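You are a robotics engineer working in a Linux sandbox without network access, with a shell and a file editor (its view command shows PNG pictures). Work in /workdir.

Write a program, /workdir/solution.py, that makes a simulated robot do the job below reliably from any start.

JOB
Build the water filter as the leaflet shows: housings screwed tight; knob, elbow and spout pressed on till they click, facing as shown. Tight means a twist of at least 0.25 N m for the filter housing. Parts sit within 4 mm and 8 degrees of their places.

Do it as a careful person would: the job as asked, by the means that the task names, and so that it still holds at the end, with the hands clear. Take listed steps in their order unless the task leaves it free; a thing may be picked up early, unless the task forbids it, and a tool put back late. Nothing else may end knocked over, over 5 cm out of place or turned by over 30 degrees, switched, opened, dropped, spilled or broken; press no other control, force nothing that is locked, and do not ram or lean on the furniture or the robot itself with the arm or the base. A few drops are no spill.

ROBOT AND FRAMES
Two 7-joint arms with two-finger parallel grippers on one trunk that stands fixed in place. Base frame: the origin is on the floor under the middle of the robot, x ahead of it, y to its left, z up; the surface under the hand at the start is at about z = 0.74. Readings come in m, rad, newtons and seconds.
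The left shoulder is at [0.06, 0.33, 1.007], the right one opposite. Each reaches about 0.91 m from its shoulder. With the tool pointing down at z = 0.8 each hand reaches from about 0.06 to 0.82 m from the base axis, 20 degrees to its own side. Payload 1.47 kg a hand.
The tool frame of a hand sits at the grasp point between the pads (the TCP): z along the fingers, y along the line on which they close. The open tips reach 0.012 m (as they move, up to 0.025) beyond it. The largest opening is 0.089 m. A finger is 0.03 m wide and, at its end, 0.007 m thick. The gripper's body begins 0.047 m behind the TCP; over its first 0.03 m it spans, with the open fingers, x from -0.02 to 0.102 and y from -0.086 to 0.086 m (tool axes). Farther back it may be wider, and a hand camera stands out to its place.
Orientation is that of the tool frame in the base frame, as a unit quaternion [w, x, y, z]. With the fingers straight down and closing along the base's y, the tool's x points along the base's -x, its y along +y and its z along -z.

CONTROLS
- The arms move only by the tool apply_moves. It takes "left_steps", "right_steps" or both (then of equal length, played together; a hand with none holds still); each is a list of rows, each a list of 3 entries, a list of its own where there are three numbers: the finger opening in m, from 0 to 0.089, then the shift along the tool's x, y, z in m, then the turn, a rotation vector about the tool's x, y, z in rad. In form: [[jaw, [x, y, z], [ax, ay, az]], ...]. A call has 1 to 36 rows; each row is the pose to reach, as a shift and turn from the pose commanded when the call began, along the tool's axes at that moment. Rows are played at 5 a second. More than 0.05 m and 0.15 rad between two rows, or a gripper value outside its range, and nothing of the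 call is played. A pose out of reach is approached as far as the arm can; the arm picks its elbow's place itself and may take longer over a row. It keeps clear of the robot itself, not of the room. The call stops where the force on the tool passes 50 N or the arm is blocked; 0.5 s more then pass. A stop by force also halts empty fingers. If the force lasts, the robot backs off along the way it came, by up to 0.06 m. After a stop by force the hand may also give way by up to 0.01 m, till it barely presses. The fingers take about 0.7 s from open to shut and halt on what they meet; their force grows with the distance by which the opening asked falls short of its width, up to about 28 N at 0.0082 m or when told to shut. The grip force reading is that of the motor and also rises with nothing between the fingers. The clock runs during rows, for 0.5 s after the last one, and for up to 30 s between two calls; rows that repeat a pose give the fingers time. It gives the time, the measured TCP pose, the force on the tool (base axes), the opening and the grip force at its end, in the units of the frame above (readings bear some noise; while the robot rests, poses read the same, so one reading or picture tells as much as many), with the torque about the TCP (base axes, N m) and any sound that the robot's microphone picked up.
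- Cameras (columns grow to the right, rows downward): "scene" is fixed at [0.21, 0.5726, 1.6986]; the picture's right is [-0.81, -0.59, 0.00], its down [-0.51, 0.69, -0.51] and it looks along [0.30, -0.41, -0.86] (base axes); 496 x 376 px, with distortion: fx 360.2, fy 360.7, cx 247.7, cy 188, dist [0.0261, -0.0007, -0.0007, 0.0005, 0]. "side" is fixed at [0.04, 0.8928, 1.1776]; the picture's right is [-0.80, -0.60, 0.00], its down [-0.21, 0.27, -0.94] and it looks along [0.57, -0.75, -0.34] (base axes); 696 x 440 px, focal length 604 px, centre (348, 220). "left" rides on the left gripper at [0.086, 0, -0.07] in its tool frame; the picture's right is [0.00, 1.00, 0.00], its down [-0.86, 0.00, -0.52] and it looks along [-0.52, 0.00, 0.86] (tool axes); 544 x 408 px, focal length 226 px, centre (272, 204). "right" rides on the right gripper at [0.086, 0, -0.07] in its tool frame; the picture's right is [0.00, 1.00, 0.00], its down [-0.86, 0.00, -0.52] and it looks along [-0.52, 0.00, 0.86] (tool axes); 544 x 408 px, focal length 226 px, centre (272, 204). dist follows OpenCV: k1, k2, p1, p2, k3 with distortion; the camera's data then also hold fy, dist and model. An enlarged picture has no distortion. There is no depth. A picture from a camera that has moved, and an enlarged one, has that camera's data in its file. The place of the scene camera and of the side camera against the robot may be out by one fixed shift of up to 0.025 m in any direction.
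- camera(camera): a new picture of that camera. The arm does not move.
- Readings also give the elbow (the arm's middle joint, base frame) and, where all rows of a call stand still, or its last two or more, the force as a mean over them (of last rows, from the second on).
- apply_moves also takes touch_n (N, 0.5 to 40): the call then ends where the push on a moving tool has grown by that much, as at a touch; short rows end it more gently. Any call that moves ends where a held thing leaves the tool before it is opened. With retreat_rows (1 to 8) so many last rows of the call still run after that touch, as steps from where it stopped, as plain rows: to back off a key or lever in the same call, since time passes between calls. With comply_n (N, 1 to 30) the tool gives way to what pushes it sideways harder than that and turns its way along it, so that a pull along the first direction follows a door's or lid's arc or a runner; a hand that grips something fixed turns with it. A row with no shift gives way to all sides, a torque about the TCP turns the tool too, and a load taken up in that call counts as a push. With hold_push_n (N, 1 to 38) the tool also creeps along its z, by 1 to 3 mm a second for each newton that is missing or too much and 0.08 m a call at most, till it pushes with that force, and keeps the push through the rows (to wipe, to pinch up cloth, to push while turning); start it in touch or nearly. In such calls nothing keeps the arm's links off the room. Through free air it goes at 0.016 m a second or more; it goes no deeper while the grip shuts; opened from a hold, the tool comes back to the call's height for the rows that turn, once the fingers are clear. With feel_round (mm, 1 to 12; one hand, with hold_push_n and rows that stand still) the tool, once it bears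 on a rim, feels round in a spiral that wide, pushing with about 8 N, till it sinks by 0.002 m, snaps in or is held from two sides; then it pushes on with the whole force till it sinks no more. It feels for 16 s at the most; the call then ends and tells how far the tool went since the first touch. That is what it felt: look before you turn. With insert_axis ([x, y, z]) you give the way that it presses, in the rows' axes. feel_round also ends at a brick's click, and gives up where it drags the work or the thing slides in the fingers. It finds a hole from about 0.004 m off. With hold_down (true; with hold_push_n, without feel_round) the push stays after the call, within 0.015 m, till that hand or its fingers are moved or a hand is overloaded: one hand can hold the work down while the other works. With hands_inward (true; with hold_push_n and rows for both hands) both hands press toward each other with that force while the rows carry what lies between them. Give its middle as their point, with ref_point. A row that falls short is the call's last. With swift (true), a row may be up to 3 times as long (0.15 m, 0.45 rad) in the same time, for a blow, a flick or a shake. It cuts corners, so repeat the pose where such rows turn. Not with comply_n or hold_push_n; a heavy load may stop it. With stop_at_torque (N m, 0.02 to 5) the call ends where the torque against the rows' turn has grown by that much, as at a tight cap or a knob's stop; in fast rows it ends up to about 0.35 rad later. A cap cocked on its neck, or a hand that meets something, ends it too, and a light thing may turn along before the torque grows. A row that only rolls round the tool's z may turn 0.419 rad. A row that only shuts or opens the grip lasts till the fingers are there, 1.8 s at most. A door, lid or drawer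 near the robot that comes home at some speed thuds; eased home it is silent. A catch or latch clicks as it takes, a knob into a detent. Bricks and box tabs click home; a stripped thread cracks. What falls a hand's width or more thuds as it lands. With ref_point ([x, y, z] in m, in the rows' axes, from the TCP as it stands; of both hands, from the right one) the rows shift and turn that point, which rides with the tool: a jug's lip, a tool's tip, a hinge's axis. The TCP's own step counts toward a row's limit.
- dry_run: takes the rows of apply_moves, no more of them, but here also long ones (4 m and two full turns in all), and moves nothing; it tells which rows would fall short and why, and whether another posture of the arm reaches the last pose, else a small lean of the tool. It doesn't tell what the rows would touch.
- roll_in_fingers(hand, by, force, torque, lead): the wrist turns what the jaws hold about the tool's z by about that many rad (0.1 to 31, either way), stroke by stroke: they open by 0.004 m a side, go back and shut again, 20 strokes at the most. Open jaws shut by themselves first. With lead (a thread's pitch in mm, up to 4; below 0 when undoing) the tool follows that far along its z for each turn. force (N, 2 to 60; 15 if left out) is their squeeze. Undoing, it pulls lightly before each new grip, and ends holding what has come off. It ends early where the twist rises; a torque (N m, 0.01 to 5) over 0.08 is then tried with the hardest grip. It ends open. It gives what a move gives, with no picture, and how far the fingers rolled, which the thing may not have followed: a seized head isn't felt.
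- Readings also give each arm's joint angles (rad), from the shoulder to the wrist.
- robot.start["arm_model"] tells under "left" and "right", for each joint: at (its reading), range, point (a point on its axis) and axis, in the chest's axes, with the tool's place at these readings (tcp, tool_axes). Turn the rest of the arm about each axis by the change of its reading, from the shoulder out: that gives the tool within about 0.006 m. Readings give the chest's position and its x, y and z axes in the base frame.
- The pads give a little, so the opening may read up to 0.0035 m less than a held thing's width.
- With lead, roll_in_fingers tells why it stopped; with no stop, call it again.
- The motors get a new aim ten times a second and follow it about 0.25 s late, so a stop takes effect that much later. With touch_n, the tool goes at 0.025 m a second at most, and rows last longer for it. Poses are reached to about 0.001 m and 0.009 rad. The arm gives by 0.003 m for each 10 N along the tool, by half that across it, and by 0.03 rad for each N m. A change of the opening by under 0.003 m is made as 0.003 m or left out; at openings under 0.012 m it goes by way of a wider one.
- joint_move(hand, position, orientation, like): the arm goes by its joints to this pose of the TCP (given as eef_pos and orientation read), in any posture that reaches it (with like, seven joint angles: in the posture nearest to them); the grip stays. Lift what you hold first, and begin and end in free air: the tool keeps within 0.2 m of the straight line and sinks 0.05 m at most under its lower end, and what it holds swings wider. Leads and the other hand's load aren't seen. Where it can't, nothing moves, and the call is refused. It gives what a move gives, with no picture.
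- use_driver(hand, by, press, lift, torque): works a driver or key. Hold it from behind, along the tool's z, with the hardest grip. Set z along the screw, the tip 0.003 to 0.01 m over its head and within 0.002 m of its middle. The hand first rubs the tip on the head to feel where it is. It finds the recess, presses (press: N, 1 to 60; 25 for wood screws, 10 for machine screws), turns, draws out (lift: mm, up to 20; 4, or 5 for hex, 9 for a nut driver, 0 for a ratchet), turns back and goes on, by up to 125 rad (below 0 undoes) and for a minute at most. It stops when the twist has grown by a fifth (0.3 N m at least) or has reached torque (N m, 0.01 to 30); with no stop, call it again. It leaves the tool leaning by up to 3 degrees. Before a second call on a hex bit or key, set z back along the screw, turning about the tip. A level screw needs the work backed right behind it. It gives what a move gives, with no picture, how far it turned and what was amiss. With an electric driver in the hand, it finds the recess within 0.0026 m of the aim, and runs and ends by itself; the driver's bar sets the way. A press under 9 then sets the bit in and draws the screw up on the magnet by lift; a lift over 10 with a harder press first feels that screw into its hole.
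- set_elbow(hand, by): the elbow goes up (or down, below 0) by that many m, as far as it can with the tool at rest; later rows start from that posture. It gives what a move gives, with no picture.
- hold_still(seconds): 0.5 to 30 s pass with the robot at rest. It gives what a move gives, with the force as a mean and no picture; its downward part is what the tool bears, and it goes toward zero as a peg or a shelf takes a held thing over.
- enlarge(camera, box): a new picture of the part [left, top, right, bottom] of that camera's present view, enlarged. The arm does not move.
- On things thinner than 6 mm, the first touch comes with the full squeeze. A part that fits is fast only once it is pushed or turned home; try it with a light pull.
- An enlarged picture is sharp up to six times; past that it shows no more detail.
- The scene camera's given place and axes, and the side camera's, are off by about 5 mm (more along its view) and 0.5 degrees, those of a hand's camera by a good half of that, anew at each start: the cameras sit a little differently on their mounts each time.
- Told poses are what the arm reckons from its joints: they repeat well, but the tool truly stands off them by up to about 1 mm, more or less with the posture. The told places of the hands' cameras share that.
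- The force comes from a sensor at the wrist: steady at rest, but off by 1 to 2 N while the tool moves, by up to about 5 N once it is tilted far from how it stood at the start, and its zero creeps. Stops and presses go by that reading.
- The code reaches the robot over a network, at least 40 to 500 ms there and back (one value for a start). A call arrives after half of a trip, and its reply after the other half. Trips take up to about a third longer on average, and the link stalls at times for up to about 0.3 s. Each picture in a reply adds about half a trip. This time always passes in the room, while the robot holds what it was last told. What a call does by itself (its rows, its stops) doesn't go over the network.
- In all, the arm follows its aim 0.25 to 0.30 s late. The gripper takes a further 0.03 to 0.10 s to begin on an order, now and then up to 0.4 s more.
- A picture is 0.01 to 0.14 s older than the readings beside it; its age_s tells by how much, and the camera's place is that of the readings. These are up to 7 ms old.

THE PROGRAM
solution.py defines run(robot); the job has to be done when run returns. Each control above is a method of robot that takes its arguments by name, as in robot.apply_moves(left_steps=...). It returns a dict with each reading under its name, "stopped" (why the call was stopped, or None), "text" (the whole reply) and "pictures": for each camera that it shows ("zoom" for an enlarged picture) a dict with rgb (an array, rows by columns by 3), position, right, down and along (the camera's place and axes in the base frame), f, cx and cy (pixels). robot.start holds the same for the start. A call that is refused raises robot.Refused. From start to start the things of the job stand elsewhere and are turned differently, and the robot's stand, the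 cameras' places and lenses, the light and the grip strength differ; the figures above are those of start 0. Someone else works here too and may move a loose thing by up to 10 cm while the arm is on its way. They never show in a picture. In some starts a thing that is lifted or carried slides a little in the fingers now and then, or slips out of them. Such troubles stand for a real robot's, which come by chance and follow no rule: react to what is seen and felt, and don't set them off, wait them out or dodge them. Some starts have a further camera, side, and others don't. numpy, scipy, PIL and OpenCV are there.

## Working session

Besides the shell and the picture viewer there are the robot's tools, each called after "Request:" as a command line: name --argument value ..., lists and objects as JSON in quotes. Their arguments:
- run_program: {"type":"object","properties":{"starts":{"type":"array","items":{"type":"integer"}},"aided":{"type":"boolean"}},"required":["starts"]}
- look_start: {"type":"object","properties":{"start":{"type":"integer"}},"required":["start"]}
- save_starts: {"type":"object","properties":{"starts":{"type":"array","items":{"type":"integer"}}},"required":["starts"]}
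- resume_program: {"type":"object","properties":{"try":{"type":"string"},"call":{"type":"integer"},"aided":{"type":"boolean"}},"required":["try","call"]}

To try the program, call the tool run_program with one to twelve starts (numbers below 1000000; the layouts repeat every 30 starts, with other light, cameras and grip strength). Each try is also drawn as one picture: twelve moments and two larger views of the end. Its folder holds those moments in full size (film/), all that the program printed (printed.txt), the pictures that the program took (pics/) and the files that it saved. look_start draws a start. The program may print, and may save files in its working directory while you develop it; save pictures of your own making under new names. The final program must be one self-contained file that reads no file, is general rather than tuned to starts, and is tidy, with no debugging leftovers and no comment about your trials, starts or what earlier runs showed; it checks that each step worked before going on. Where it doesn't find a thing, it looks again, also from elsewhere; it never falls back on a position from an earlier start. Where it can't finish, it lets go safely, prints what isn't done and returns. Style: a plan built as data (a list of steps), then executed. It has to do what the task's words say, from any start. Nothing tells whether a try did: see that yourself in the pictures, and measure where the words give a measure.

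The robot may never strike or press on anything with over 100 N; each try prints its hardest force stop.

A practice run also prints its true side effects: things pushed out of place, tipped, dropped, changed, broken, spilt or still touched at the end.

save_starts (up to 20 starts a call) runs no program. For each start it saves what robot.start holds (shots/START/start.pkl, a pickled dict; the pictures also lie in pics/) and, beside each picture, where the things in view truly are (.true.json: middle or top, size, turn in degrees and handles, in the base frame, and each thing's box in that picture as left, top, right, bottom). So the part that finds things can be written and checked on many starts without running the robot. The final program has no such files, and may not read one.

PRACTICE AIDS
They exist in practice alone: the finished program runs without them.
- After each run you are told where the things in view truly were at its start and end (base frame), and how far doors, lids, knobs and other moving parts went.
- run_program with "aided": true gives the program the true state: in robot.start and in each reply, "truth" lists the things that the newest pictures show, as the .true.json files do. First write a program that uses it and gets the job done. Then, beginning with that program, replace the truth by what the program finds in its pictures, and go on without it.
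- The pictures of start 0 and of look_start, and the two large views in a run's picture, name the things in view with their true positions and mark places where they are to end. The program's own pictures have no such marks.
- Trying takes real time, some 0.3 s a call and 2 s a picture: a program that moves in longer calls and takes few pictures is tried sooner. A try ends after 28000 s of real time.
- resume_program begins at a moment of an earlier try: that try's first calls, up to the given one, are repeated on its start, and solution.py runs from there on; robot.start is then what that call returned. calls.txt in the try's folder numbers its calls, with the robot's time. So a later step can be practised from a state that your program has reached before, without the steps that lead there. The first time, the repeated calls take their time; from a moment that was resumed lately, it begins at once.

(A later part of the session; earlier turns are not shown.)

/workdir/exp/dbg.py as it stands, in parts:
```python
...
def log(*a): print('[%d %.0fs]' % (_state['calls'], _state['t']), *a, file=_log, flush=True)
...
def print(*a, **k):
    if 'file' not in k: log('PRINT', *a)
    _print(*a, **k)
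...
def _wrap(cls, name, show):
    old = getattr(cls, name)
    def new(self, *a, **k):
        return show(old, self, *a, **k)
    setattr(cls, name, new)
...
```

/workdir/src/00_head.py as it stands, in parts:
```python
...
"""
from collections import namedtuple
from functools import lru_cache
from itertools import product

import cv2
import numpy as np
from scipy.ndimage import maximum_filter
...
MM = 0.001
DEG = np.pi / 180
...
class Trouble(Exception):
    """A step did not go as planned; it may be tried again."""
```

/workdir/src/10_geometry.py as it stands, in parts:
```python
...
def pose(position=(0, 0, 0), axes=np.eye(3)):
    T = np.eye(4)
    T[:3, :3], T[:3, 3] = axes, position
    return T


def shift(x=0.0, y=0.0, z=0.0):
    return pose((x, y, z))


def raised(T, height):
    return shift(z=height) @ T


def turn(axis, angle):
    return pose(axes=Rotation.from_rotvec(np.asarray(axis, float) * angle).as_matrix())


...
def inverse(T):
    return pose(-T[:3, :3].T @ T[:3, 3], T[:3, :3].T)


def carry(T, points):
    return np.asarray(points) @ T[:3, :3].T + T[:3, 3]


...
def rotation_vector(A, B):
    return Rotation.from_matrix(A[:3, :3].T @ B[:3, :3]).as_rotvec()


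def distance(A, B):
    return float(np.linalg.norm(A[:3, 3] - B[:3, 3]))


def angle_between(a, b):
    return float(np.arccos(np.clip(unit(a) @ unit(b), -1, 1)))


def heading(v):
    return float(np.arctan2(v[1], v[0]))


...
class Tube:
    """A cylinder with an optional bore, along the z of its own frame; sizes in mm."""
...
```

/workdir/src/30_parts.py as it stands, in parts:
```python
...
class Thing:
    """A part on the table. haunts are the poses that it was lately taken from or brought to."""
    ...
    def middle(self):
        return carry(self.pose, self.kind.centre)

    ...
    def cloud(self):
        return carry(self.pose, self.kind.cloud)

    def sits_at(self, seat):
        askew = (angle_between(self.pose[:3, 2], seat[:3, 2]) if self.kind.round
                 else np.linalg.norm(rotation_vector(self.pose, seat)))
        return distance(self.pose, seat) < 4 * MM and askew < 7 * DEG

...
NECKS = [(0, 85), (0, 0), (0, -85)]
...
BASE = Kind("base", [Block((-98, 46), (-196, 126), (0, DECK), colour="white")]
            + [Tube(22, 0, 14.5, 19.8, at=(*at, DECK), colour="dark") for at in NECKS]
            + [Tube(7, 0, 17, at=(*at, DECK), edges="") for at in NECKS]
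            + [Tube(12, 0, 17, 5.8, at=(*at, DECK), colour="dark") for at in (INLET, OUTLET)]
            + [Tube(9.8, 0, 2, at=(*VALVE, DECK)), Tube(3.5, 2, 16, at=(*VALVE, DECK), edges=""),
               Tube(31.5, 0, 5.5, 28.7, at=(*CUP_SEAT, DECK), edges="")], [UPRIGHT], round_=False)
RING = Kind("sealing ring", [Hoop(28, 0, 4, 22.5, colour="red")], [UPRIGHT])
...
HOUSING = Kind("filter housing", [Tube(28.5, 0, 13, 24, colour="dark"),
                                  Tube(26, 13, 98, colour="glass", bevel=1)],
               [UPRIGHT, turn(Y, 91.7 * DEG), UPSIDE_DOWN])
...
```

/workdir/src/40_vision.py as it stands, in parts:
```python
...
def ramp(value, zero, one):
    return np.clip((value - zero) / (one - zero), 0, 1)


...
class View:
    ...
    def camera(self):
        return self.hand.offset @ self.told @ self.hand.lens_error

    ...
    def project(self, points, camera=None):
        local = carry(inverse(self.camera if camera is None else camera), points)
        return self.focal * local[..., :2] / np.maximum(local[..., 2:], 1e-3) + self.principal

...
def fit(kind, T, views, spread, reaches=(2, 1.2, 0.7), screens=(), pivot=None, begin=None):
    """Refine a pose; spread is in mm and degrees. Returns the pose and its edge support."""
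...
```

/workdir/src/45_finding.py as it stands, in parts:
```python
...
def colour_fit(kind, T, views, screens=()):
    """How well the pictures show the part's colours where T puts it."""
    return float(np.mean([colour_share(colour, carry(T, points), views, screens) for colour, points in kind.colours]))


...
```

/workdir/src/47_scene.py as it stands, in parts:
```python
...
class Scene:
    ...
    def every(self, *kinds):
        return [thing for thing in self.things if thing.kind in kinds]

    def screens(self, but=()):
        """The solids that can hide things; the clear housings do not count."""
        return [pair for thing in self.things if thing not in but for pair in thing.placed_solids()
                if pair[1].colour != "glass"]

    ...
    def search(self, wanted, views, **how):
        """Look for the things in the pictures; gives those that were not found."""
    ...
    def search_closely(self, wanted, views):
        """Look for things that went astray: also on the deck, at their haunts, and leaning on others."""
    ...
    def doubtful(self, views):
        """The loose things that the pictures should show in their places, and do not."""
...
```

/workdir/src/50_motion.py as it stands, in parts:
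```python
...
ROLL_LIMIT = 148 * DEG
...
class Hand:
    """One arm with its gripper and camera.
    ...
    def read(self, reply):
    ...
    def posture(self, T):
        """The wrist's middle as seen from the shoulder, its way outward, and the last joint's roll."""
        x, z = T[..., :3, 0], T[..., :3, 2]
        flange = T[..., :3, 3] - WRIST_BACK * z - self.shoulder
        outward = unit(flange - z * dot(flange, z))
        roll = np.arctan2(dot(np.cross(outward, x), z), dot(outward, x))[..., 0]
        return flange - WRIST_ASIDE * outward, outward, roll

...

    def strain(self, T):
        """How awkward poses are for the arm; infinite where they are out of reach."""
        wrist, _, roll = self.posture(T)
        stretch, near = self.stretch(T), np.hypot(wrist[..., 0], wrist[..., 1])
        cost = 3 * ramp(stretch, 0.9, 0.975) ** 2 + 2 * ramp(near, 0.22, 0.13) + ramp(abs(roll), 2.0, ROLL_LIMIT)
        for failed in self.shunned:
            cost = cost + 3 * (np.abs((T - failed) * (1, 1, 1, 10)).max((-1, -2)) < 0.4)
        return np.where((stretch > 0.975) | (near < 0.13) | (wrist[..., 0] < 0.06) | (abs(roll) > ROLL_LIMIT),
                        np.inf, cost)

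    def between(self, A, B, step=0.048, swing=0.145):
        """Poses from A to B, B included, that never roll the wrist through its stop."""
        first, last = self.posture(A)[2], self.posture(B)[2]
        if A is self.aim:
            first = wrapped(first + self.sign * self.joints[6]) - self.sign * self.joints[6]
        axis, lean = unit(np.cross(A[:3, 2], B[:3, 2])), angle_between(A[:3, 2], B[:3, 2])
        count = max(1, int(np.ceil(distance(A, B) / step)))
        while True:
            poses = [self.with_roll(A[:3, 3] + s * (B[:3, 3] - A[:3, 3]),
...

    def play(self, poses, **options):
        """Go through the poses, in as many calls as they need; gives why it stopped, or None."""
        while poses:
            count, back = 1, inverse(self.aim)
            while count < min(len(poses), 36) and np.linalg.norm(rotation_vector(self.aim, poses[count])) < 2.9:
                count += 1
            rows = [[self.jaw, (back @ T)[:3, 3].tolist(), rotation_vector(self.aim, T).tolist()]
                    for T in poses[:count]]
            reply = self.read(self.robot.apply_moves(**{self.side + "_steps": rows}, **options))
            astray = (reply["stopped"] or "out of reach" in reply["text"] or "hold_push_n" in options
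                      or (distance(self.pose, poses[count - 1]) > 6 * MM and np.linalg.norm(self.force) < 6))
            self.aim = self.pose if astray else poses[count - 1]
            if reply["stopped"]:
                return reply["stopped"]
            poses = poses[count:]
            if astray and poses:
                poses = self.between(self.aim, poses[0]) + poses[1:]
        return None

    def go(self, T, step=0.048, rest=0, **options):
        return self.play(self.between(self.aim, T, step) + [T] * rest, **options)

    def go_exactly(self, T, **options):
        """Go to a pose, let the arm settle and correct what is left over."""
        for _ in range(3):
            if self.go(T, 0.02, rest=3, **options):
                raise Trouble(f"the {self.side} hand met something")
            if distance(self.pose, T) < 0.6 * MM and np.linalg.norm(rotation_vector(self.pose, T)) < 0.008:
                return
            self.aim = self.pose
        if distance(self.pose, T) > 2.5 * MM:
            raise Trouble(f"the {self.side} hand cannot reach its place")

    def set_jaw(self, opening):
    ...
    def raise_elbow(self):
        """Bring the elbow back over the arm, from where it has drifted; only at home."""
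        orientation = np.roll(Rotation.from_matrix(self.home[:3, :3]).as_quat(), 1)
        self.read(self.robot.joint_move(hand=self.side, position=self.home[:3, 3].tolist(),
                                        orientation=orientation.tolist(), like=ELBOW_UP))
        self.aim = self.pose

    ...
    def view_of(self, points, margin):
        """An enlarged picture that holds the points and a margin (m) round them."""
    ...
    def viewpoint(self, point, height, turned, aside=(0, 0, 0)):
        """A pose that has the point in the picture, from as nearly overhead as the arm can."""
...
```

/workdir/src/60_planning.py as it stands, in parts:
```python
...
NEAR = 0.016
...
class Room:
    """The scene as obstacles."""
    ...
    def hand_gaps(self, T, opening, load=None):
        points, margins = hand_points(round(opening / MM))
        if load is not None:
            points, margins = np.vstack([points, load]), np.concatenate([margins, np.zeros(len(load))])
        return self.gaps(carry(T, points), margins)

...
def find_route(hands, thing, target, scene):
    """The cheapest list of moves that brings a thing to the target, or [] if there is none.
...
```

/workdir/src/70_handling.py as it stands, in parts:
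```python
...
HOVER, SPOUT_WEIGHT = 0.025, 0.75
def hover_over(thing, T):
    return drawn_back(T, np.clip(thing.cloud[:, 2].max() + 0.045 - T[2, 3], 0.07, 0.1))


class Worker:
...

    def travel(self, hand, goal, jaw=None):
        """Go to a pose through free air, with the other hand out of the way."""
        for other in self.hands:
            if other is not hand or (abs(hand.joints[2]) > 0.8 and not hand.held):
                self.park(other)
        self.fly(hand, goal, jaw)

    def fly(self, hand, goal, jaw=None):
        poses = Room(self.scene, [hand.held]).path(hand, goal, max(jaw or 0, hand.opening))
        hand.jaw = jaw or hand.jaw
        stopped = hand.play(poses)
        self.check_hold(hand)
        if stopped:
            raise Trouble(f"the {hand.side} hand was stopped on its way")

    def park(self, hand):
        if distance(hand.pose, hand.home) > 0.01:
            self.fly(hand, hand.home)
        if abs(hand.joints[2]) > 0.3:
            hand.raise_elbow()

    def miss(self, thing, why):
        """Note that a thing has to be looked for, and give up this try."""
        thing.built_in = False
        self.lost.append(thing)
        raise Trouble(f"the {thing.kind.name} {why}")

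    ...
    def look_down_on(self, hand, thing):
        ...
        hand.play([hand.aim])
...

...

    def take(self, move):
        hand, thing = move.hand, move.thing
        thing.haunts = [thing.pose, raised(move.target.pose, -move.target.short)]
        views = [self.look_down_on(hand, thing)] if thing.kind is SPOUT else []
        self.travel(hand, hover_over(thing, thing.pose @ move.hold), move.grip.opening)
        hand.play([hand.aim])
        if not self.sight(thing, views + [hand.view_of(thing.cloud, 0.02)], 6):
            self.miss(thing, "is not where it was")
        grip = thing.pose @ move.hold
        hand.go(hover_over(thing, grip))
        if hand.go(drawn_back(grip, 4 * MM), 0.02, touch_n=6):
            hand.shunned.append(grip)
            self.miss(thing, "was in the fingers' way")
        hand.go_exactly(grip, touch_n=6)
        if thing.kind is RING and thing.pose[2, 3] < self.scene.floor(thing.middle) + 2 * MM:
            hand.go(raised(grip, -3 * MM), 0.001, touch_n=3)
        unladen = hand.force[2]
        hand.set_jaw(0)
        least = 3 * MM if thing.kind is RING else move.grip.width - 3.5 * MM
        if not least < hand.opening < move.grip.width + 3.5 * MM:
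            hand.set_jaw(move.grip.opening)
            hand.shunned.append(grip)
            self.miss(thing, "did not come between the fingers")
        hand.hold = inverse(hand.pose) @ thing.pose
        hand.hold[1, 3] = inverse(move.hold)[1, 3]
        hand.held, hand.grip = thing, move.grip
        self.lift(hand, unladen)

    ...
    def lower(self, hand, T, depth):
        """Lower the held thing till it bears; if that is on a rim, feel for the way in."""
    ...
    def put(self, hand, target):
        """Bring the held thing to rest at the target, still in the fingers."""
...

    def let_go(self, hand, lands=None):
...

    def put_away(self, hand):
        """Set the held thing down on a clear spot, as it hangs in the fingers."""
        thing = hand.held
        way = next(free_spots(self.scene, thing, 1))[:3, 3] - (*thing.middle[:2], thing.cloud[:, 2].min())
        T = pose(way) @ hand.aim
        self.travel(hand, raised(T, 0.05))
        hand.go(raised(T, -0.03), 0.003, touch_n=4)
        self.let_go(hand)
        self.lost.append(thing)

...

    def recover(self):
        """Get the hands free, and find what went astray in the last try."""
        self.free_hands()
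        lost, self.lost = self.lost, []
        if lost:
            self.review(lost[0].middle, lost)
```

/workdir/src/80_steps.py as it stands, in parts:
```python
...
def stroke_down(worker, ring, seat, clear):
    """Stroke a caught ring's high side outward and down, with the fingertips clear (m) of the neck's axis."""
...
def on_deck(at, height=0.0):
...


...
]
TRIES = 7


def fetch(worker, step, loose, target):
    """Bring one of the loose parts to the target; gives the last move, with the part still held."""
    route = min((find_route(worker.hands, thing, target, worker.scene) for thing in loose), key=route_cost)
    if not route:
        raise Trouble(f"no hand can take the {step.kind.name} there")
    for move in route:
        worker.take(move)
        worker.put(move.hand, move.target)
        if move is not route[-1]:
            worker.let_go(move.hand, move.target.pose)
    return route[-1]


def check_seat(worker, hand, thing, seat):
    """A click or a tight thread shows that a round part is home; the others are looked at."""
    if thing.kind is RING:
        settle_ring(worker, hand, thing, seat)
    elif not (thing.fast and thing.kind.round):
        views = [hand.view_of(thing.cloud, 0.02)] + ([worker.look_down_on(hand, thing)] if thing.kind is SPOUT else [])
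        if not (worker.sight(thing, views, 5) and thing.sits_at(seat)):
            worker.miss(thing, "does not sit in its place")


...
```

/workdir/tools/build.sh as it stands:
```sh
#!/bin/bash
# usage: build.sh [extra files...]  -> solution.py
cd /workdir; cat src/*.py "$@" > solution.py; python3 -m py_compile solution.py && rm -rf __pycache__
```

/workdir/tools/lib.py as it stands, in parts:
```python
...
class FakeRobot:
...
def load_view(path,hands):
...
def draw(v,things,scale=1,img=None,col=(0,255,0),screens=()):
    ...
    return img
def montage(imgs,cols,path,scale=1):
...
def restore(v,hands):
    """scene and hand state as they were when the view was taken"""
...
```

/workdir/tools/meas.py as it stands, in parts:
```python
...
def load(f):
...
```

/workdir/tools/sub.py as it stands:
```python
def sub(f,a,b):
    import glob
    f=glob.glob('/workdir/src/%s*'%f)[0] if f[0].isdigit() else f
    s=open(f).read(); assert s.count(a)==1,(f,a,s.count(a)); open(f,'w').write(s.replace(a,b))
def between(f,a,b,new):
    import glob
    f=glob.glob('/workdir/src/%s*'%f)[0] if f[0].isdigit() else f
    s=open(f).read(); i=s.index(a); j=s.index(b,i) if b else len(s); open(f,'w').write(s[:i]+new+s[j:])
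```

```bash
cd /workdir; python3 - <<'E'
exec(open('tools/sub.py').read())
sub('00','import cv2\n','import cv2\n')
sub('00','from collections import namedtuple\n','import re\nfrom collections import namedtuple\n')
sub('30','Tube(26, 13, 98, colour="glass", bevel=1)','Tube(26, 13, 98, colour="glass", bevel=0.6)')
between('50','    def strain(self, T):','    def between(','''    def strain(self, T):
        """How awkward poses are for the arm; infinite where they are out of reach."""
        wrist, _, roll = self.posture(T)
        stretch, near = self.stretch(T), np.hypot(wrist[..., 0], wrist[..., 1])
        across = np.linalg.norm(wrist + 2 * self.shoulder[1] * Y, axis=-1)
        cost = (3 * ramp(stretch, 0.9, 0.975) ** 2 + 2 * ramp(near, 0.22, 0.13) + 4 * ramp(across, 0.45, 0.27) ** 2
                + ramp(abs(roll), 2.0, ROLL_LIMIT))
        for failed in self.shunned:
            alike = np.abs(T - failed)
            cost = cost + 6 * ((alike[..., :3].max((-1, -2)) < 0.4) & (alike[..., :2, 3].max(-1) < 0.04))
        beyond = (stretch > 0.975) | (near < 0.13) | (across < 0.27) | (wrist[..., 0] < 0.06) | (abs(roll) > ROLL_LIMIT)
        return np.where(beyond, np.inf, cost)

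    def twisted(self, limit):
        """Whether the elbow or the wrist has drifted from its usual way by more than the limit (rad)."""
        return abs(self.joints[2]) > limit or abs(self.joints[4]) > 2 * limit or self.joints[5] < 0.2

''')
between('50','    def play(self, poses','            astray =','''    def steps(self, poses):
        rows = [[self.jaw, (inverse(self.aim) @ T)[:3, 3].tolist(), rotation_vector(self.aim, T).tolist()] for T in poses]
        return {self.side + "_steps": rows}

    def first_miss(self, stops):
        """Try a way without moving; gives the number of the first stop that the arm would not get to, or None."""
        legs = [self.between(A, B, 0.15, 0.7) for A, B in zip([self.aim] + stops, stops)]
        try:
            short = re.search(r"fall short: row (\\d+)", self.robot.dry_run(**self.steps(sum(legs, [])[:36]))["text"])
        except self.robot.Refused:
            return None
        return short and int(np.searchsorted(np.cumsum([len(leg) for leg in legs]), int(short[1])))

    def play(self, poses, **options):
        """Go through the poses, in as many calls as they need; gives why it stopped, or None."""
        while poses:
            count = 1
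            while count < min(len(poses), 36) and np.linalg.norm(rotation_vector(self.aim, poses[count])) < 2.9:
                count += 1
            reply = self.read(self.robot.apply_moves(**self.steps(poses[:count]), **options))
''')
sub('50','''        if distance(self.pose, T) > 2.5 * MM:
            raise''','''        if distance(self.pose, T) > 2.5 * MM:
            self.shunned.append(T)
            raise''')
sub('50','"""Bring the elbow back over the arm, from where it has drifted; only at home."""','"""Go home by the joints, with the elbow back over the arm."""')
between('70','    def travel(self','    def fly(','''    def make_way(self, hand):
        """Park the other hand, and this one too if its arm has twisted."""
        for other in self.hands:
            if other is not hand or (hand.twisted(0.8) and not hand.held):
                self.park(other)

    def travel(self, hand, goal, jaw=None):
        """Go to a pose through free air."""
        self.make_way(hand)
        self.fly(hand, goal, jaw)

''')
sub('70','''        if abs(hand.joints[2]) > 0.3:
            hand.raise_elbow()''','''        if hand.twisted(0.3) or distance(hand.pose, hand.home) > 0.01:
            hand.raise_elbow()''')
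sub('70','''    def take(self, move):''','''    def rehearse(self, move):
        """Whether the arm can follow a move from where it stands; if not, the poses at fault are shunned."""
        hand, grip, goal = move.hand, move.thing.pose @ move.hold, move.target.pose @ move.hold
        self.make_way(hand)
        stop = hand.first_miss([hover_over(move.thing, grip), grip, raised(grip, 0.07),
                                raised(goal, move.target.depth + HOVER), goal])
        if stop is not None:
            hand.shunned += [grip] if stop < 3 else [goal] if stop > 3 else [grip, goal]
        return stop is None

    def take(self, move):''')
between('70','    def put_away(self','    def recover(','''    def put_back(self, hand):
        """Set the held thing down where it was taken from; it is let go only once it bears on something."""
        thing = hand.held
        T = thing.haunts[0] @ inverse(hand.hold)
        depth = 14 * MM if not thing.kind.round and thing.haunts[0][2, 2] > 0.99 else 0
        if hand.twisted(1.2):
            self.park(hand)
        self.travel(hand, raised(T, depth + HOVER))
        if not (self.lower(hand, T, depth) or hand.go(raised(hand.aim, -0.05), 0.003, touch_n=3)):
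            raise Trouble(f"the {thing.kind.name} cannot be set down")
        self.let_go(hand)
        self.lost.append(thing)

    def free_hands(self):
        for hand in sorted(self.hands, key=lambda hand: hand.pose[2, 3]):
            if hand.aim[2, 3] < 0.85 or (hand.held and hand.aim[2, 3] < 0.9):
                hand.go(raised(hand.aim, min(0.9 - hand.aim[2, 3], 0.08)), 0.02)
            if hand.held:
                self.put_back(hand)

''')
between('80','def fetch(','def check_seat(','''def fetch(worker, step, loose, target):
    """Bring one of the loose parts to the target; gives the last move, with the part still held."""
    for plans_left in reversed(range(PLANS)):
        route = min((find_route(worker.hands, thing, target, worker.scene) for thing in loose), key=route_cost)
        for move in route:
            if plans_left and not worker.rehearse(move):
                break
            worker.take(move)
            worker.put(move.hand, move.target)
            if move is route[-1]:
                return move
            worker.let_go(move.hand, move.target.pose)
        if not route:
            break
    raise Trouble(f"no hand can take the {step.kind.name} there")


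''')
sub('80','TRIES = 7','TRIES, PLANS = 7, 8')
E
cat >> exp/dbg.py <<'E'
def _miss(old, self, stops):
    r = old(self, stops)
    if r is not None: log('DRYMISS', self.side, r, stops[r][:3,3], stops[r][:3,2])
    return r
_wrap(Hand, 'first_miss', _miss)
E
tools/build.sh exp/dbg.py; grep -h "held v.*housing" runs/017_start*/log.txt | grep False | cut -c1-150; python3 tools/evalheld.py housing 017
```

```text
[293 634s] held v52 filter housing False moved [0. 0. 0.] [0. 0. 0.] TRUTH-est [ 0.7  0.2 -0.6] tilt 0 yaw -72.0
[352 685s] held v58 filter housing False moved [0. 0. 0.] [0. 0. 0.] TRUTH-est [ 0.2  0.4 -2.1] tilt 0 yaw -90.0
[284 523s] held v51 filter housing False moved [0. 0. 0.] [0. 0. 0.] TRUTH-est [ 0.5 -0.2 -3.4] tilt 0 yaw -74.0
0 052 housing prior [-1, 0, 0] near 0.69 [-1, 0, 0] far 0.73 [-1, -1, 0] | near 0.46 [-1, -1, -4] far 0.46 [2, 4, -3]
0 054 housing prior [-1, -1, 1] near 0.61 [0, 0, 0] far 0.58 [2, 1, 1] | near 0.48 [5, 2, 2] far 0.61 [1, 0, 0]
0 056 housing prior [0, -1, 0] near 0.60 [-1, -1, 0] far 0.56 [-2, -3, 1] | near 0.36 [0, 1, 3] far 0.67 [-1, -1, 0]
1 052 housing prior [-1, -1, 0] near 0.69 [-1, -1, 0] far 0.76 [0, -1, 0] | near 0.51 [0, 0, 6] far 0.52 [0, 0, 4]
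1 054 housing prior [-1, 1, 0] near 0.76 [-1, 1, 0] far 0.62 [-3, 0, 1] | near 0.38 [3, 6, -7] far 0.54 [-2, 0, 1]
1 056 housing prior [-2, 0, -2] near 0.62 [-2, -1, -2] far 0.75 [-1, 0, -1] | near 0.42 [4, 3, 0] far 0.68 [0, 0, 0]
1 058 housing prior [-1, 0, 0] near 0.74 [-1, -1, 0] far 0.82 [-1, -1, 1] | near 0.42 [1, -6, -1] far 0.54 [-1, 0, 1]
1 060 housing prior [-2, -1, 0] near 0.67 [-2, -1, 0] far 0.69 [-2, -1, 0] | near 0.41 [3, 2, 0] far 0.69 [-1, -1, 1]
1 062 housing prior [-1, 0, 1] near 0.71 [-1, -1, 1] far 0.79 [-1, -1, 2] | near 0.34 [-1, 4, -1] far 0.39 [-1, 1, 13]
2 049 housing prior [0, 0, 0] near 0.68 [0, -1, 0] far 0.53 [2, 1, 2] | near 0.30 [-5, -2, 7] far 0.52 [0, -1, 2]
2 051 housing prior [0, 0, -1] near 0.64 [0, 0, -1] far 0.63 [-1, -2, 1] | near 0.57 [0, 1, -3] far 0.59 [-2, -4, 2]
2 053 housing prior [0, -1, 0] near 0.66 [0, -1, 0] far 0.67 [0, -1, 0] | near 0.52 [-1, -1, 2] far 0.68 [0, -1, 0]
2 055 housing prior [0, -1, 0] near 0.70 [0, -1, 0] far 0.71 [0, -1, 3] | near 0.46 [1, 0, 6] far 0.55 [-1, -4, 4]
2 057 housing prior [0, 0, 0] near 0.59 [0, 0, 0] far 0.71 [0, 0, 0] | near 0.57 [2, 0, 1] far 0.55 [1, 0, -2]
2 059 housing prior [0, 0, -1] near 0.64 [0, -1, 0] far 0.54 [3, 2, 3] | near 0.46 [-2, -1, -2] far 0.69 [0, 0, 0]
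2 061 housing prior [1, -1, 0] near 0.61 [0, -1, 0] far 0.72 [0, -1, 1] | near 0.35 [6, 3, -4] far 0.68 [0, -1, 1]
3 052 housing prior [1, -1, -1] near 0.92 [0, 0, 1] far 0.92 [0, 0, 1] | near 0.54 [1, -5, 5] far 0.93 [1, -1, 1]
3 057 housing prior [0, -1, -2] near 0.67 [0, -1, -2] far 0.81 [0, -1, 0] | near 0.53 [-3, -6, 4] far 0.45 [0, -2, -5]
3 059 housing prior [-1, 0, 0] near 0.65 [0, 0, 0] far 0.67 [0, 0, -1] | near 0.35 [0, 0, -6] far 0.52 [1, 0, -2]
3 061 housing prior [0, -1, -1] near 0.69 [0, -1, -1] far 0.68 [0, -1, -1] | near 0.45 [-3, -3, -3] far 0.70 [0, -1, -1]
3 063 housing prior [0, 0, 0] near 0.69 [0, 0, 0] far 0.59 [-1, -1, 1] | near 0.51 [-3, -3, -5] far 0.61 [-3, -3, 2]
3 065 housing prior [0, -1, 0] near 0.57 [-1, 1, 0] far 0.57 [-1, 1, 0] | near 0.41 [1, 0, -3] far 0.60 [-2, 1, 0]
3 067 housing prior [0, -1, 0] near 0.64 [0, -1, 0] far 0.65 [0, -1, 0] | near 0.40 [6, 3, 4] far 0.64 [0, -1, 1]
3 069 housing prior [0, -1, 0] near 0.69 [0, -1, 0] far 0.74 [0, -1, 1] | near 0.57 [-3, -5, 2] far 0.58 [-3, -5, 3]
6 054 housing prior [-1, 0, -1] near 0.78 [-1, 0, -1] far 0.77 [-1, -1, -1] | near 0.53 [4, 2, 4] far 0.64 [2, 2, 2]
6 056 housing prior [0, -1, 0] near 0.70 [0, -1, 0] far 0.56 [-1, -1, 2] | near 0.42 [0, 0, 2] far 0.63 [-4, -4, 4]
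6 058 housing prior [1, -1, -2] near 0.86 [0, 2, 0] far 0.86 [0, 0, 0] | near 0.25 [2, -7, -10] far 0.86 [0, 0, 0]
6 063 housing prior [0, 0, -2] near 0.61 [-1, -1, -2] far 0.61 [-1, -2, 2] | near 0.46 [0, 0, -1] far 0.51 [-3, -4, 3]
6 065 housing prior [0, -1, 0] near 0.65 [-1, -2, 0] far 0.67 [-1, -1, 0] | near 0.50 [-2, -2, 4] far 0.65 [-1, -2, 2]
7 051 housing prior [0, -1, -3] near 0.90 [-1, 2, -1] far 0.61 [1, -3, 7] | near 0.23 [0, -3, -14] far 0.91 [-1, 0, 0]
7 056 housing prior [0, 1, -4] near 0.59 [-1, -1, -4] far 0.52 [-2, -2, 1] | near 0.37 [2, 5, 4] far 0.55 [-1, -1, 1]
7 058 housing prior [-1, 0, 0] near 0.79 [-1, 0, 0] far 0.74 [-1, 0, 0] | near 0.25 [-9, -8, -4] far 0.39 [-3, -5, 5]
9 048 housing prior [-2, -1, 1] near 0.66 [-1, -1, 1] far 0.71 [-2, -1, 0] | near 0.42 [4, 2, 6] far 0.72 [-1, -1, 1]
9 050 housing prior [-2, 0, 0] near 0.73 [-2, 0, 0] far 0.60 [-3, -2, 2] | near 0.63 [-1, 3, 0] far 0.58 [-2, -1, 8]
9 052 housing prior [0, -1, 0] near 0.80 [0, -1, 0] far 0.40 [-5, -1, -4] | near 0.42 [-1, -1, 9] far 0.59 [0, -1, -3]
9 054 housing prior [-2, 0, 0] near 0.74 [-2, -1, 0] far 0.63 [-3, -2, 2] | near 0.32 [-1, 1, -1] far 0.44 [-1, 0, 6]
9 056 housing prior [-2, -1, -2] near 0.58 [-1, -1, -1] far 0.76 [-1, -1, 0] | near 0.50 [-2, -1, 5] far 0.70 [-2, 0, 1]
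9 058 housing prior [-1, 0, 0] near 0.70 [-1, 0, 0] far 0.64 [-2, -1, 2] | near 0.41 [-9, -6, 4] far 0.59 [-2, -1, 6]
```

```bash
cd /workdir; cat > tools/evalring.py <<'E'
exec(open('/workdir/tools/lib.py').read())
import re
def cases(runs):
  for run in runs:
    for dirn in sorted(glob.glob(f'/workdir/runs/{run}_start*')):
        n=int(dirn.split('start')[1]); hands={s:Hand(FakeRobot(n),s) for s in ('left','right')}
        for f in sorted(glob.glob(dirn+'/v*.pkl'))[18:60]:
            d=pickle.load(open(f,'rb'))
            if d['held'] or not d['truth'] or not d['things']: continue
            v=load_view(f,hands); S=restore(v,hands); base=S.every(BASE)
            if not base or v.focal<400: continue
            for at in NECKS:
                seat=base[0].pose@on_deck(at)
                if np.linalg.norm(v.project(seat[:3,3])-v.size/2)>45 or np.linalg.norm(v.camera[:3,3]-seat[:3,3])>0.26: continue
                ts=[t for t in d['truth'] if t['name']==RING.name and np.linalg.norm(t['centre']-seat[:3,3])<0.02]
                if not ts or any(np.linalg.norm(t['centre']-seat[:3,3])<0.05 for t in d['truth'] if 'cartr' in t['name']): continue
                ring=min(S.every(RING),key=lambda r:distance(r.pose,seat))
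                yield f'{run}:{n}:{f[-7:-4]}',v,S,ring,seat,ts[0]
if __name__=='__main__':
  for name,v,S,ring,seat,t in cases(sys.argv[1:]):
    off=(t['centre']-seat[:3,3])/MM
    t0=time.time(); T,score=best_ring_pose([v],S.screens([ring]),seat); 
    tilt=angle_between(T[:3,2],Z)/DEG; err=(carry(T,RING.centre)-t['centre'])/MM
    bad=abs(tilt-t['tilt'])>5 or np.linalg.norm(err)>2.5
    if bad or score<0.7 or os.environ.get('ALL'): print(name,'truth tilt',t['tilt'],off.round(1),'| score %.2f tilt %.0f low side %.0f err'%(score,tilt,heading(T[:3,2])/DEG),err.round(1),'BAD'*bool(bad),'%.1fs'%(time.time()-t0))
    else: print('.',end='')
E
python3 - <<'E'
exec(open('/workdir/tools/sub.py').read())
between('80','def ring_on_neck(','def stroke_down(','''def best_ring_pose(views, screens, seat):
    """Fit a ring that lies at the foot of its neck, or has caught on the rim with one side up."""
    def tried(T, spread):
        T, support = fit(RING, T, views, spread, (3, 2, 1.2, 0.7), screens)
        return T, support * np.sqrt(colour_fit(RING, T, views, screens))

    caught = [seat @ turn(Z, yaw) @ shift(aside * MM, 0, height * MM) @ turn(Y, tilt * DEG) @ pose(-RING.centre)
              for yaw in EVERY_YAW for tilt, aside, height in ((14, 0, 10), (22, 2, 12.5))]
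    return max([tried(seat, (1.5, 1.5, 0, 0, 0, 0))] + [tried(T, (1.5, 1.5, 1, 5, 5, 0)) for T in caught],
               key=lambda one: one[1])


def ring_on_neck(worker, hand, ring, seat):
    views = [hand.view_of(carry(seat, RING.cloud), 0.015)]
    T, score = best_ring_pose(views, worker.scene.screens([ring]), seat)
    if score < 0.6:
        worker.miss(ring, "is not on its neck")
    ring.pose = T


''')
E
time python3 tools/evalring.py 017
```

```text
....017:0:029 truth tilt 19 [ 0.5  0.2 11. ] | score 0.89 tilt 12 low side -33 err [ 0.  -0.4 -0.6] BAD 1.3s
.................017:3:026 truth tilt 0 [ 0.4 -0.   2. ] | score 0.71 tilt 11 low side -40 err [-0.5  0.2  7.5] BAD 1.4s
.........................................017:8:035 truth tilt 23 [-0.9  2.9 13. ] | score 0.80 tilt 23 low side -73 err [ 1.4 -1.7 -1.6] BAD 1.3s
............
real	1m47.202s
user	1m46.445s
sys	0m0.338s
```

```bash
cd /workdir; python3 - <<'E'
import sys; sys.argv=['x']
exec(open('/workdir/tools/evalring.py').read().split("if __name__")[0])
ims=[]
for name,v,S,ring,seat,t in cases(['017']):
    if name in('017:0:029','017:3:026','017:8:035','017:8:030','017:8:031','017:6:029'):
        sc=S.screens([ring]); T,score=best_ring_pose([v],sc,seat)
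        F,s=fit(RING,seat,[v],(1.5,1.5,0,0,0,0),(3,2,1.2,.7),sc)
        print(name,t['tilt'],'best %.2f'%score,'flat sup %.2f col %.2f'%(s,colour_fit(RING,F,[v],sc)), 'cam', ((v.camera[:3,3]-seat[:3,3])/MM).round())
        im=draw(v,[(RING,T)],screens=sc); im=draw(v,[(RING,F)],img=im,col=(255,0,0),screens=sc); ims.append(cv2.resize(im,(480,360)))
montage(ims,3,'/tmp/m.png')
E
```

```text
017:0:029 19 best 0.89 flat sup 0.59 col 0.79 cam [ 48.   5. 207.]
017:3:026 0 best 0.71 flat sup 0.79 col 0.76 cam [  1.  34. 225.]
017:6:029 19 best 0.91 flat sup 0.34 col 0.39 cam [ 30.  45. 209.]
017:8:030 23 best 0.87 flat sup 0.42 col 0.45 cam [ 44.  -1. 208.]
017:8:031 23 best 0.82 flat sup 0.33 col 0.45 cam [ 34. -33. 160.]
017:8:035 23 best 0.80 flat sup 0.43 col 0.81 cam [  3.   1. 217.]
```

View /tmp/m.png

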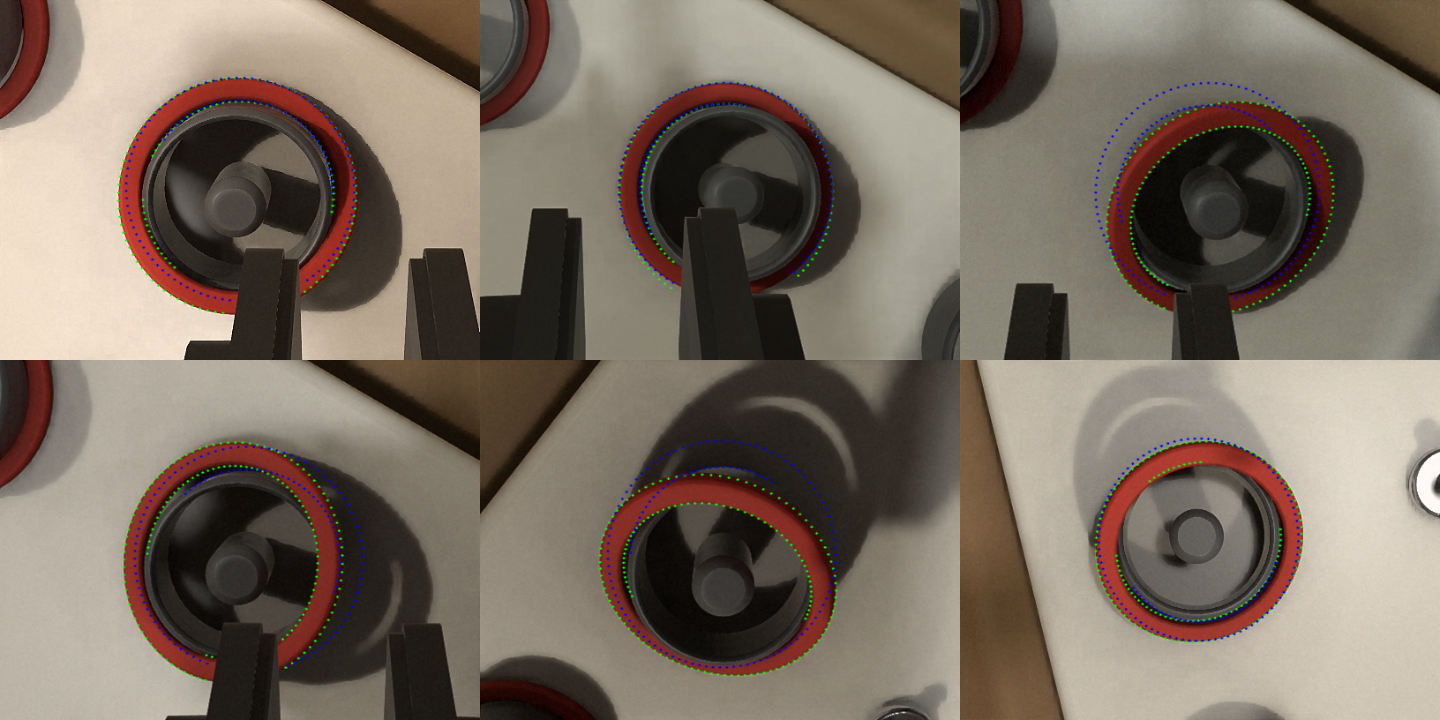

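```bash
cd /workdir; python3 - <<'E'
exec(open('/workdir/tools/sub.py').read())
between('80','def ring_on_neck(','def stroke_down(','''def ring_on_neck(worker, hand, ring, seat):
    """See how a ring lies on its neck; unless it is plainly down, it is also looked at from the side."""
    views, screens = [hand.view_of(carry(seat, RING.cloud), 0.015)], worker.scene.screens([ring])
    ring.pose, score = best_ring_pose(views, screens, seat)
    if score < 0.7 or not ring.sits_at(seat):
        views.append(worker.look_down_on(hand, Thing(RING, seat), 0.1 * hand.sign * Y - 0.05 * X))
        ring.pose, score = best_ring_pose(views, screens, seat)
    if score < 0.55:
        worker.miss(ring, "is not on its neck")


''')
between('70','    def look_down_on(','        hand.play([hand.aim])\n        return hand.view_of(thing.cloud, 0.02)','''    def look_down_on(self, hand, thing, aside=(0, 0, 0)):
        top, room = np.array([*thing.middle[:2], thing.cloud[:, 2].max()]), Room(self.scene)
        for height, turned in product((0.19, 0.23, 0.28), (110, 180, 250)):
            T = hand.viewpoint(top, height, turned * DEG, aside)
            if min(room.hand_gaps(T, hand.opening).values()) > NEAR and hand.strain(T) < 4:
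                break
        self.travel(hand, T)
''')
E
cat > tools/evalreview.py <<'E'
exec(open('/workdir/tools/lib.py').read())
def tr(d,kind,T):
    c=carry(T,kind.centre); ts=[t for t in d['truth'] or [] if t['name']==kind.name]
    if not ts: return 'no truth'
    t=min(ts,key=lambda t:np.linalg.norm(t['centre']-c)); return 'err %s tilt %s/%.0f'%(((t['centre']-c)/MM).round(0),t['tilt'],angle_between(T[:3,2],Z)/DEG)
def review(run,n,nums,lostname=None):
    hands={s:Hand(FakeRobot(n),s) for s in ('left','right')}
    vs=[load_view(f'/workdir/runs/{run}_start{n}/v{k:03d}.pkl',hands) for k in nums]
    for v in vs: S=restore(v,hands)
    d=dict(truth=[t for v in vs for t in v.saved['truth'] or []])
    t0=time.time(); doubt=S.doubtful(vs); print(run,n,nums,'doubtful %.1fs'%(time.time()-t0),[(t.kind.name,t.middle.round(3).tolist(),tr(d,t.kind,t.pose)) for t in doubt])
    lost=[]
    if lostname:
        c=[t for t in S.things if lostname in t.kind.name and not t.built_in]
        lost=[max(c,key=lambda t:min([np.linalg.norm(x['centre']-t.middle) for x in d['truth'] if x['name']==t.kind.name]+[1]))]
    wanted=list(dict.fromkeys(lost+doubt)); old=S.claim
    def claim(w,f):
        print('  finds',' | '.join('%s %.2f %s z%.1f'%(x.kind.name[:9],x.score,carry(x.pose,x.kind.centre).round(3),x.pose[2,2]) for x in sorted(f,key=lambda x:-x.score)[:6])); return old(w,f)
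    S.claim=claim
    t0=time.time(); left=S.search_closely(wanted,vs); print('  search %.1fs'%(time.time()-t0),'left',[t.kind.name for t in left],[(t.kind.name,t.middle.round(3).tolist(),tr(d,t.kind,t.pose)) for t in wanted])
    return S,vs
E
for s in 1 2 3 5 6 7 8 9; do echo $s $(python3 - <<E
import pickle,glob,re
calls=[int(m) for m in re.findall(r'\[(\d+) \d+s\] EXC',open('runs/017_start$s/log.txt').read())]
vs=[(pickle.load(open(f,'rb'))['call'],int(f[-7:-4])) for f in sorted(glob.glob('runs/017_start$s/v*.pkl'))]
print([(c,[k for cc,k in vs if cc<=c][-3:]) for c in calls])
E
); done
```

```text
1 [(568, [81, 82, 83])]
2 [(587, [82, 83, 84])]
3 [(306, [53, 54, 55]), (484, [71, 72, 73]), (495, [75, 76, 77]), (506, [79, 80, 81])]
5 [(272, [53, 54, 55]), (281, [57, 58, 59]), (290, [61, 62, 63])]
6 [(364, [59, 60, 61])]
7 [(297, [52, 53, 54]), (355, [59, 60, 61]), (364, [63, 64, 65]), (373, [67, 68, 69])]
8 [(152, [32, 33, 34]), (172, [38, 39, 40]), (190, [44, 45, 46])]
9 [(442, [63, 64, 65]), (454, [67, 68, 69]), (466, [71, 72, 73])]
```

```bash
cd /workdir; python3 - <<'E'
exec(open('/workdir/tools/evalreview.py').read())
review('017',1,[81,82,83]); review('017',2,[82,83,84])
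review('017',3,[53,54,55],'housing'); review('017',3,[71,72,73],'knob'); review('017',5,[53,54,55],'housing')
review('017',6,[59,60,61],'housing'); review('017',7,[52,53,54],'housing'); review('017',7,[59,60,61],'housing')
review('017',8,[32,33,34],'ring'); review('017',9,[63,64,65],'elbow')
E
```

```text
017 1 [81, 82, 83] doubtful 0.7s [('end plug', [0.593, -0.101, 0.847], 'err [-3.  0. -0.] tilt 0/0'), ('end plug', [0.591, -0.017, 0.847], 'err [-1.  1. -0.] tilt 0/0'), ('black cartridge', [0.592, -0.016, 0.809], 'err [-2. -0.  0.] tilt 0/0'), ('blue cartridge', [0.591, -0.102, 0.809], 'err [-1.  1.  0.] tilt 0/0')]
  finds black car 0.30 [ 0.542 -0.171  0.809] z1.0 | black car 0.30 [ 0.537 -0.17   0.809] z1.0 | black car 0.27 [ 0.531 -0.178  0.81 ] z0.9 | black car 0.19 [ 0.609 -0.19   0.809] z1.0 | black car 0.11 [ 0.523 -0.098  0.809] z1.0 | black car 0.10 [ 0.524 -0.098  0.809] z1.0
  search 4.0s left ['end plug', 'end plug', 'black cartridge', 'blue cartridge'] [('end plug', [0.593, -0.101, 0.847], 'err [-3.  0. -0.] tilt 0/0'), ('end plug', [0.591, -0.017, 0.847], 'err [-1.  1. -0.] tilt 0/0'), ('black cartridge', [0.592, -0.016, 0.809], 'err [-2. -0.  0.] tilt 0/0'), ('blue cartridge', [0.591, -0.102, 0.809], 'err [-1.  1.  0.] tilt 0/0')]
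017 2 [82, 83, 84] doubtful 0.6s [('spout', [0.616, 0.019, 0.852], 'no truth'), ('black cartridge', [0.64, 0.184, 0.809], 'err [-1.  1.  0.] tilt 0/0'), ('blue cartridge', [0.639, 0.099, 0.809], 'err [-1.  1.  0.] tilt 0/0'), ('end plug', [0.639, 0.098, 0.847], 'err [-1.  1. -0.] tilt 0/0')]
  finds black car 0.34 [0.579 0.021 0.806] z1.0 | black car 0.32 [0.588 0.02  0.809] z1.0 | spout 0.30 [0.615 0.017 0.852] z1.0 | spout 0.26 [0.616 0.008 0.857] z1.0 | spout 0.23 [ 0.628 -0.011  0.831] z1.0 | black car 0.22 [0.588 0.014 0.789] z0.0
  search 8.9s left ['spout', 'black cartridge', 'blue cartridge', 'end plug'] [('spout', [0.616, 0.019, 0.852], 'no truth'), ('black cartridge', [0.64, 0.184, 0.809], 'err [-1.  1.  0.] tilt 0/0'), ('blue cartridge', [0.639, 0.099, 0.809], 'err [-1.  1.  0.] tilt 0/0'), ('end plug', [0.639, 0.098, 0.847], 'err [-1.  1. -0.] tilt 0/0')]
017 3 [53, 54, 55] doubtful 0.6s [('end plug', [0.589, 0.085, 0.847], 'err [ 1.  0. -0.] tilt 0/0'), ('black cartridge', [0.59, 0.086, 0.809], 'err [ 0. -1.  0.] tilt 0/0'), ('end plug', [0.589, -0.0, 0.847], 'err [ 0.  0. -0.] tilt 0/0')]
  finds black car 0.30 [0.512 0.172 0.815] z1.0 | end plug 0.28 [0.646 0.079 0.749] z1.0 | end plug 0.26 [0.589 0.085 0.847] z1.0 | black car 0.25 [0.505 0.176 0.809] z1.0 | black car 0.24 [0.523 0.18  0.809] z1.0 | filter ho 0.23 [0.593 0.118 0.799] z-0.0
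  search 7.9s left ['filter housing', 'end plug', 'black cartridge', 'end plug'] [('filter housing', [0.462, -0.311, 0.767], 'err [ 1. -1. -0.] tilt 92/92'), ('end plug', [0.589, 0.085, 0.847], 'err [ 1.  0. -0.] tilt 0/0'), ('black cartridge', [0.59, 0.086, 0.809], 'err [ 0. -1.  0.] tilt 0/0'), ('end plug', [0.589, -0.0, 0.847], 'err [ 0.  0. -0.] tilt 0/0')]
017 3 [71, 72, 73] doubtful 0.6s [('end plug', [0.589, 0.085, 0.847], 'err [-1.  1. -0.] tilt 0/0'), ('black cartridge', [0.59, 0.086, 0.809], 'err [-1. -0.  0.] tilt 0/0'), ('white cartridge', [0.59, 0.169, 0.809], 'err [-2.  1.  0.] tilt 0/0'), ('end plug', [0.589, -0.0, 0.847], 'err [-1.  1. -0.] tilt 0/0'), ('filter housing', [0.59, 0.085, 0.825], 'err [-2.  1. -0.] tilt 0/0'), ('filter housing', [0.59, 0.0, 0.825], 'err [-1.  1. -0.] tilt 0/0'), ('blue cartridge', [0.589, -0.0, 0.809], 'err [-1.  1.  0.] tilt 0/0'), ('tap knob', [0.431, -0.003, 0.805], 'err [-37.  25. -56.] tilt 0/10')]
  finds tap knob 0.72 [0.393 0.023 0.75 ] z1.0 | tap knob 0.68 [0.393 0.023 0.749] z1.0 | filter ho 0.41 [0.587 0.085 0.825] z1.0 | filter ho 0.35 [0.587 0.086 0.823] z1.0 | black car 0.33 [ 0.594 -0.072  0.815] z1.0 | tap knob 0.27 [0.513 0.182 0.786] z0.0
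  search 14.2s left ['end plug', 'black cartridge', 'white cartridge', 'end plug', 'filter housing', 'blue cartridge'] [('tap knob', [0.393, 0.023, 0.75], 'err [ 1. -1. -0.] tilt 0/0'), ('end plug', [0.589, 0.085, 0.847], 'err [-1.  1. -0.] tilt 0/0'), ('black cartridge', [0.59, 0.086, 0.809], 'err [-1. -0.  0.] tilt 0/0'), ('white cartridge', [0.59, 0.169, 0.809], 'err [-2.  1.  0.] tilt 0/0'), ('end plug', [0.589, -0.0, 0.847], 'err [-1.  1. -0.] tilt 0/0'), ('filter housing', [0.587, 0.085, 0.825], 'err [ 1.  1. -0.] tilt 0/0'), ('filter housing', [0.59, 0.0, 0.825], 'err [-1.  1. -0.] tilt 0/0'), ('blue cartridge', [0.589, -0.0, 0.809], 'err [-1.  1.  0.] tilt 0/0')]
017 5 [53, 54, 55] doubtful 0.2s [('filter housing', [0.342, -0.118, 0.833], 'err [-29.  38. -66.] tilt 92/81')]
  finds filter ho 0.68 [ 0.313 -0.081  0.767] z-0.0 | filter ho 0.60 [ 0.313 -0.081  0.767] z-0.0 | filter ho 0.15 [0.612 0.002 0.799] z-0.0 | filter ho 0.14 [ 0.577 -0.017  0.799] z-0.0 | filter ho 0.10 [ 0.565 -0.017  0.799] z-0.0 | filter ho 0.09 [ 0.559 -0.044  0.799] z-0.0
  search 3.4s left [] [('filter housing', [0.313, -0.081, 0.767], 'err [-0.  1. -0.] tilt 92/92')]
017 6 [59, 60, 61] doubtful 0.6s [('black cartridge', [0.589, -0.016, 0.809], 'err [1. 1. 0.] tilt 0/0'), ('end plug', [0.589, 0.069, 0.847], 'err [ 0.  1. -0.] tilt 0/0')]
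  finds filter ho 0.55 [0.385 0.104 0.789] z1.0 | filter ho 0.49 [0.385 0.104 0.791] z1.0 | filter ho 0.49 [0.385 0.104 0.788] z1.0 | filter ho 0.48 [0.385 0.104 0.788] z1.0 | black car 0.31 [0.411 0.27  0.758] z0.3 | black car 0.29 [ 0.62  -0.027  0.789] z0.0
  search 6.4s left ['black cartridge', 'end plug'] [('filter housing', [0.385, 0.104, 0.789], 'err [1. 1. 0.] tilt 0/0'), ('black cartridge', [0.589, -0.016, 0.809], 'err [1. 1. 0.] tilt 0/0'), ('end plug', [0.589, 0.069, 0.847], 'err [ 0.  1. -0.] tilt 0/0')]
017 7 [52, 53, 54] doubtful 0.3s []
  finds filter ho 0.55 [ 0.387 -0.     0.789] z1.0 | filter ho 0.50 [ 0.386 -0.     0.792] z1.0 | filter ho 0.49 [ 0.387 -0.001  0.789] z1.0 | filter ho 0.48 [ 0.387 -0.001  0.789] z1.0 | filter ho 0.19 [0.537 0.032 0.799] z-0.0 | filter ho 0.18 [0.537 0.006 0.797] z-0.0
  search 3.5s left [] [('filter housing', [0.387, -0.0, 0.789], 'err [-1.  0.  0.] tilt 0/0')]
017 7 [59, 60, 61] doubtful 0.2s [('filter housing', [0.319, -0.244, 0.886], 'err [-121. -126. -121.] tilt 89/88')]
  finds filter ho 0.01 [ 0.326 -0.245  0.886] z0.0 | filter ho 0.01 [ 0.332 -0.249  0.898] z0.1
  search 1.1s left ['filter housing'] [('filter housing', [0.319, -0.244, 0.886], 'err [-121. -126. -121.] tilt 89/88')]
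017 8 [32, 33, 34] doubtful 0.3s [('sealing ring', [0.591, 0.001, 0.783], 'err [-2.  2.  2.] tilt 23/33')]Traceback (most recent call last):
  File "<stdin>", line 5, in <module>
  File "<string>", line 20, in review
  File "src", line 876, in search_closely
  File "src", line 829, in candidates
  File "src", line 680, in places
ValueError: need at least one array to concatenate
```

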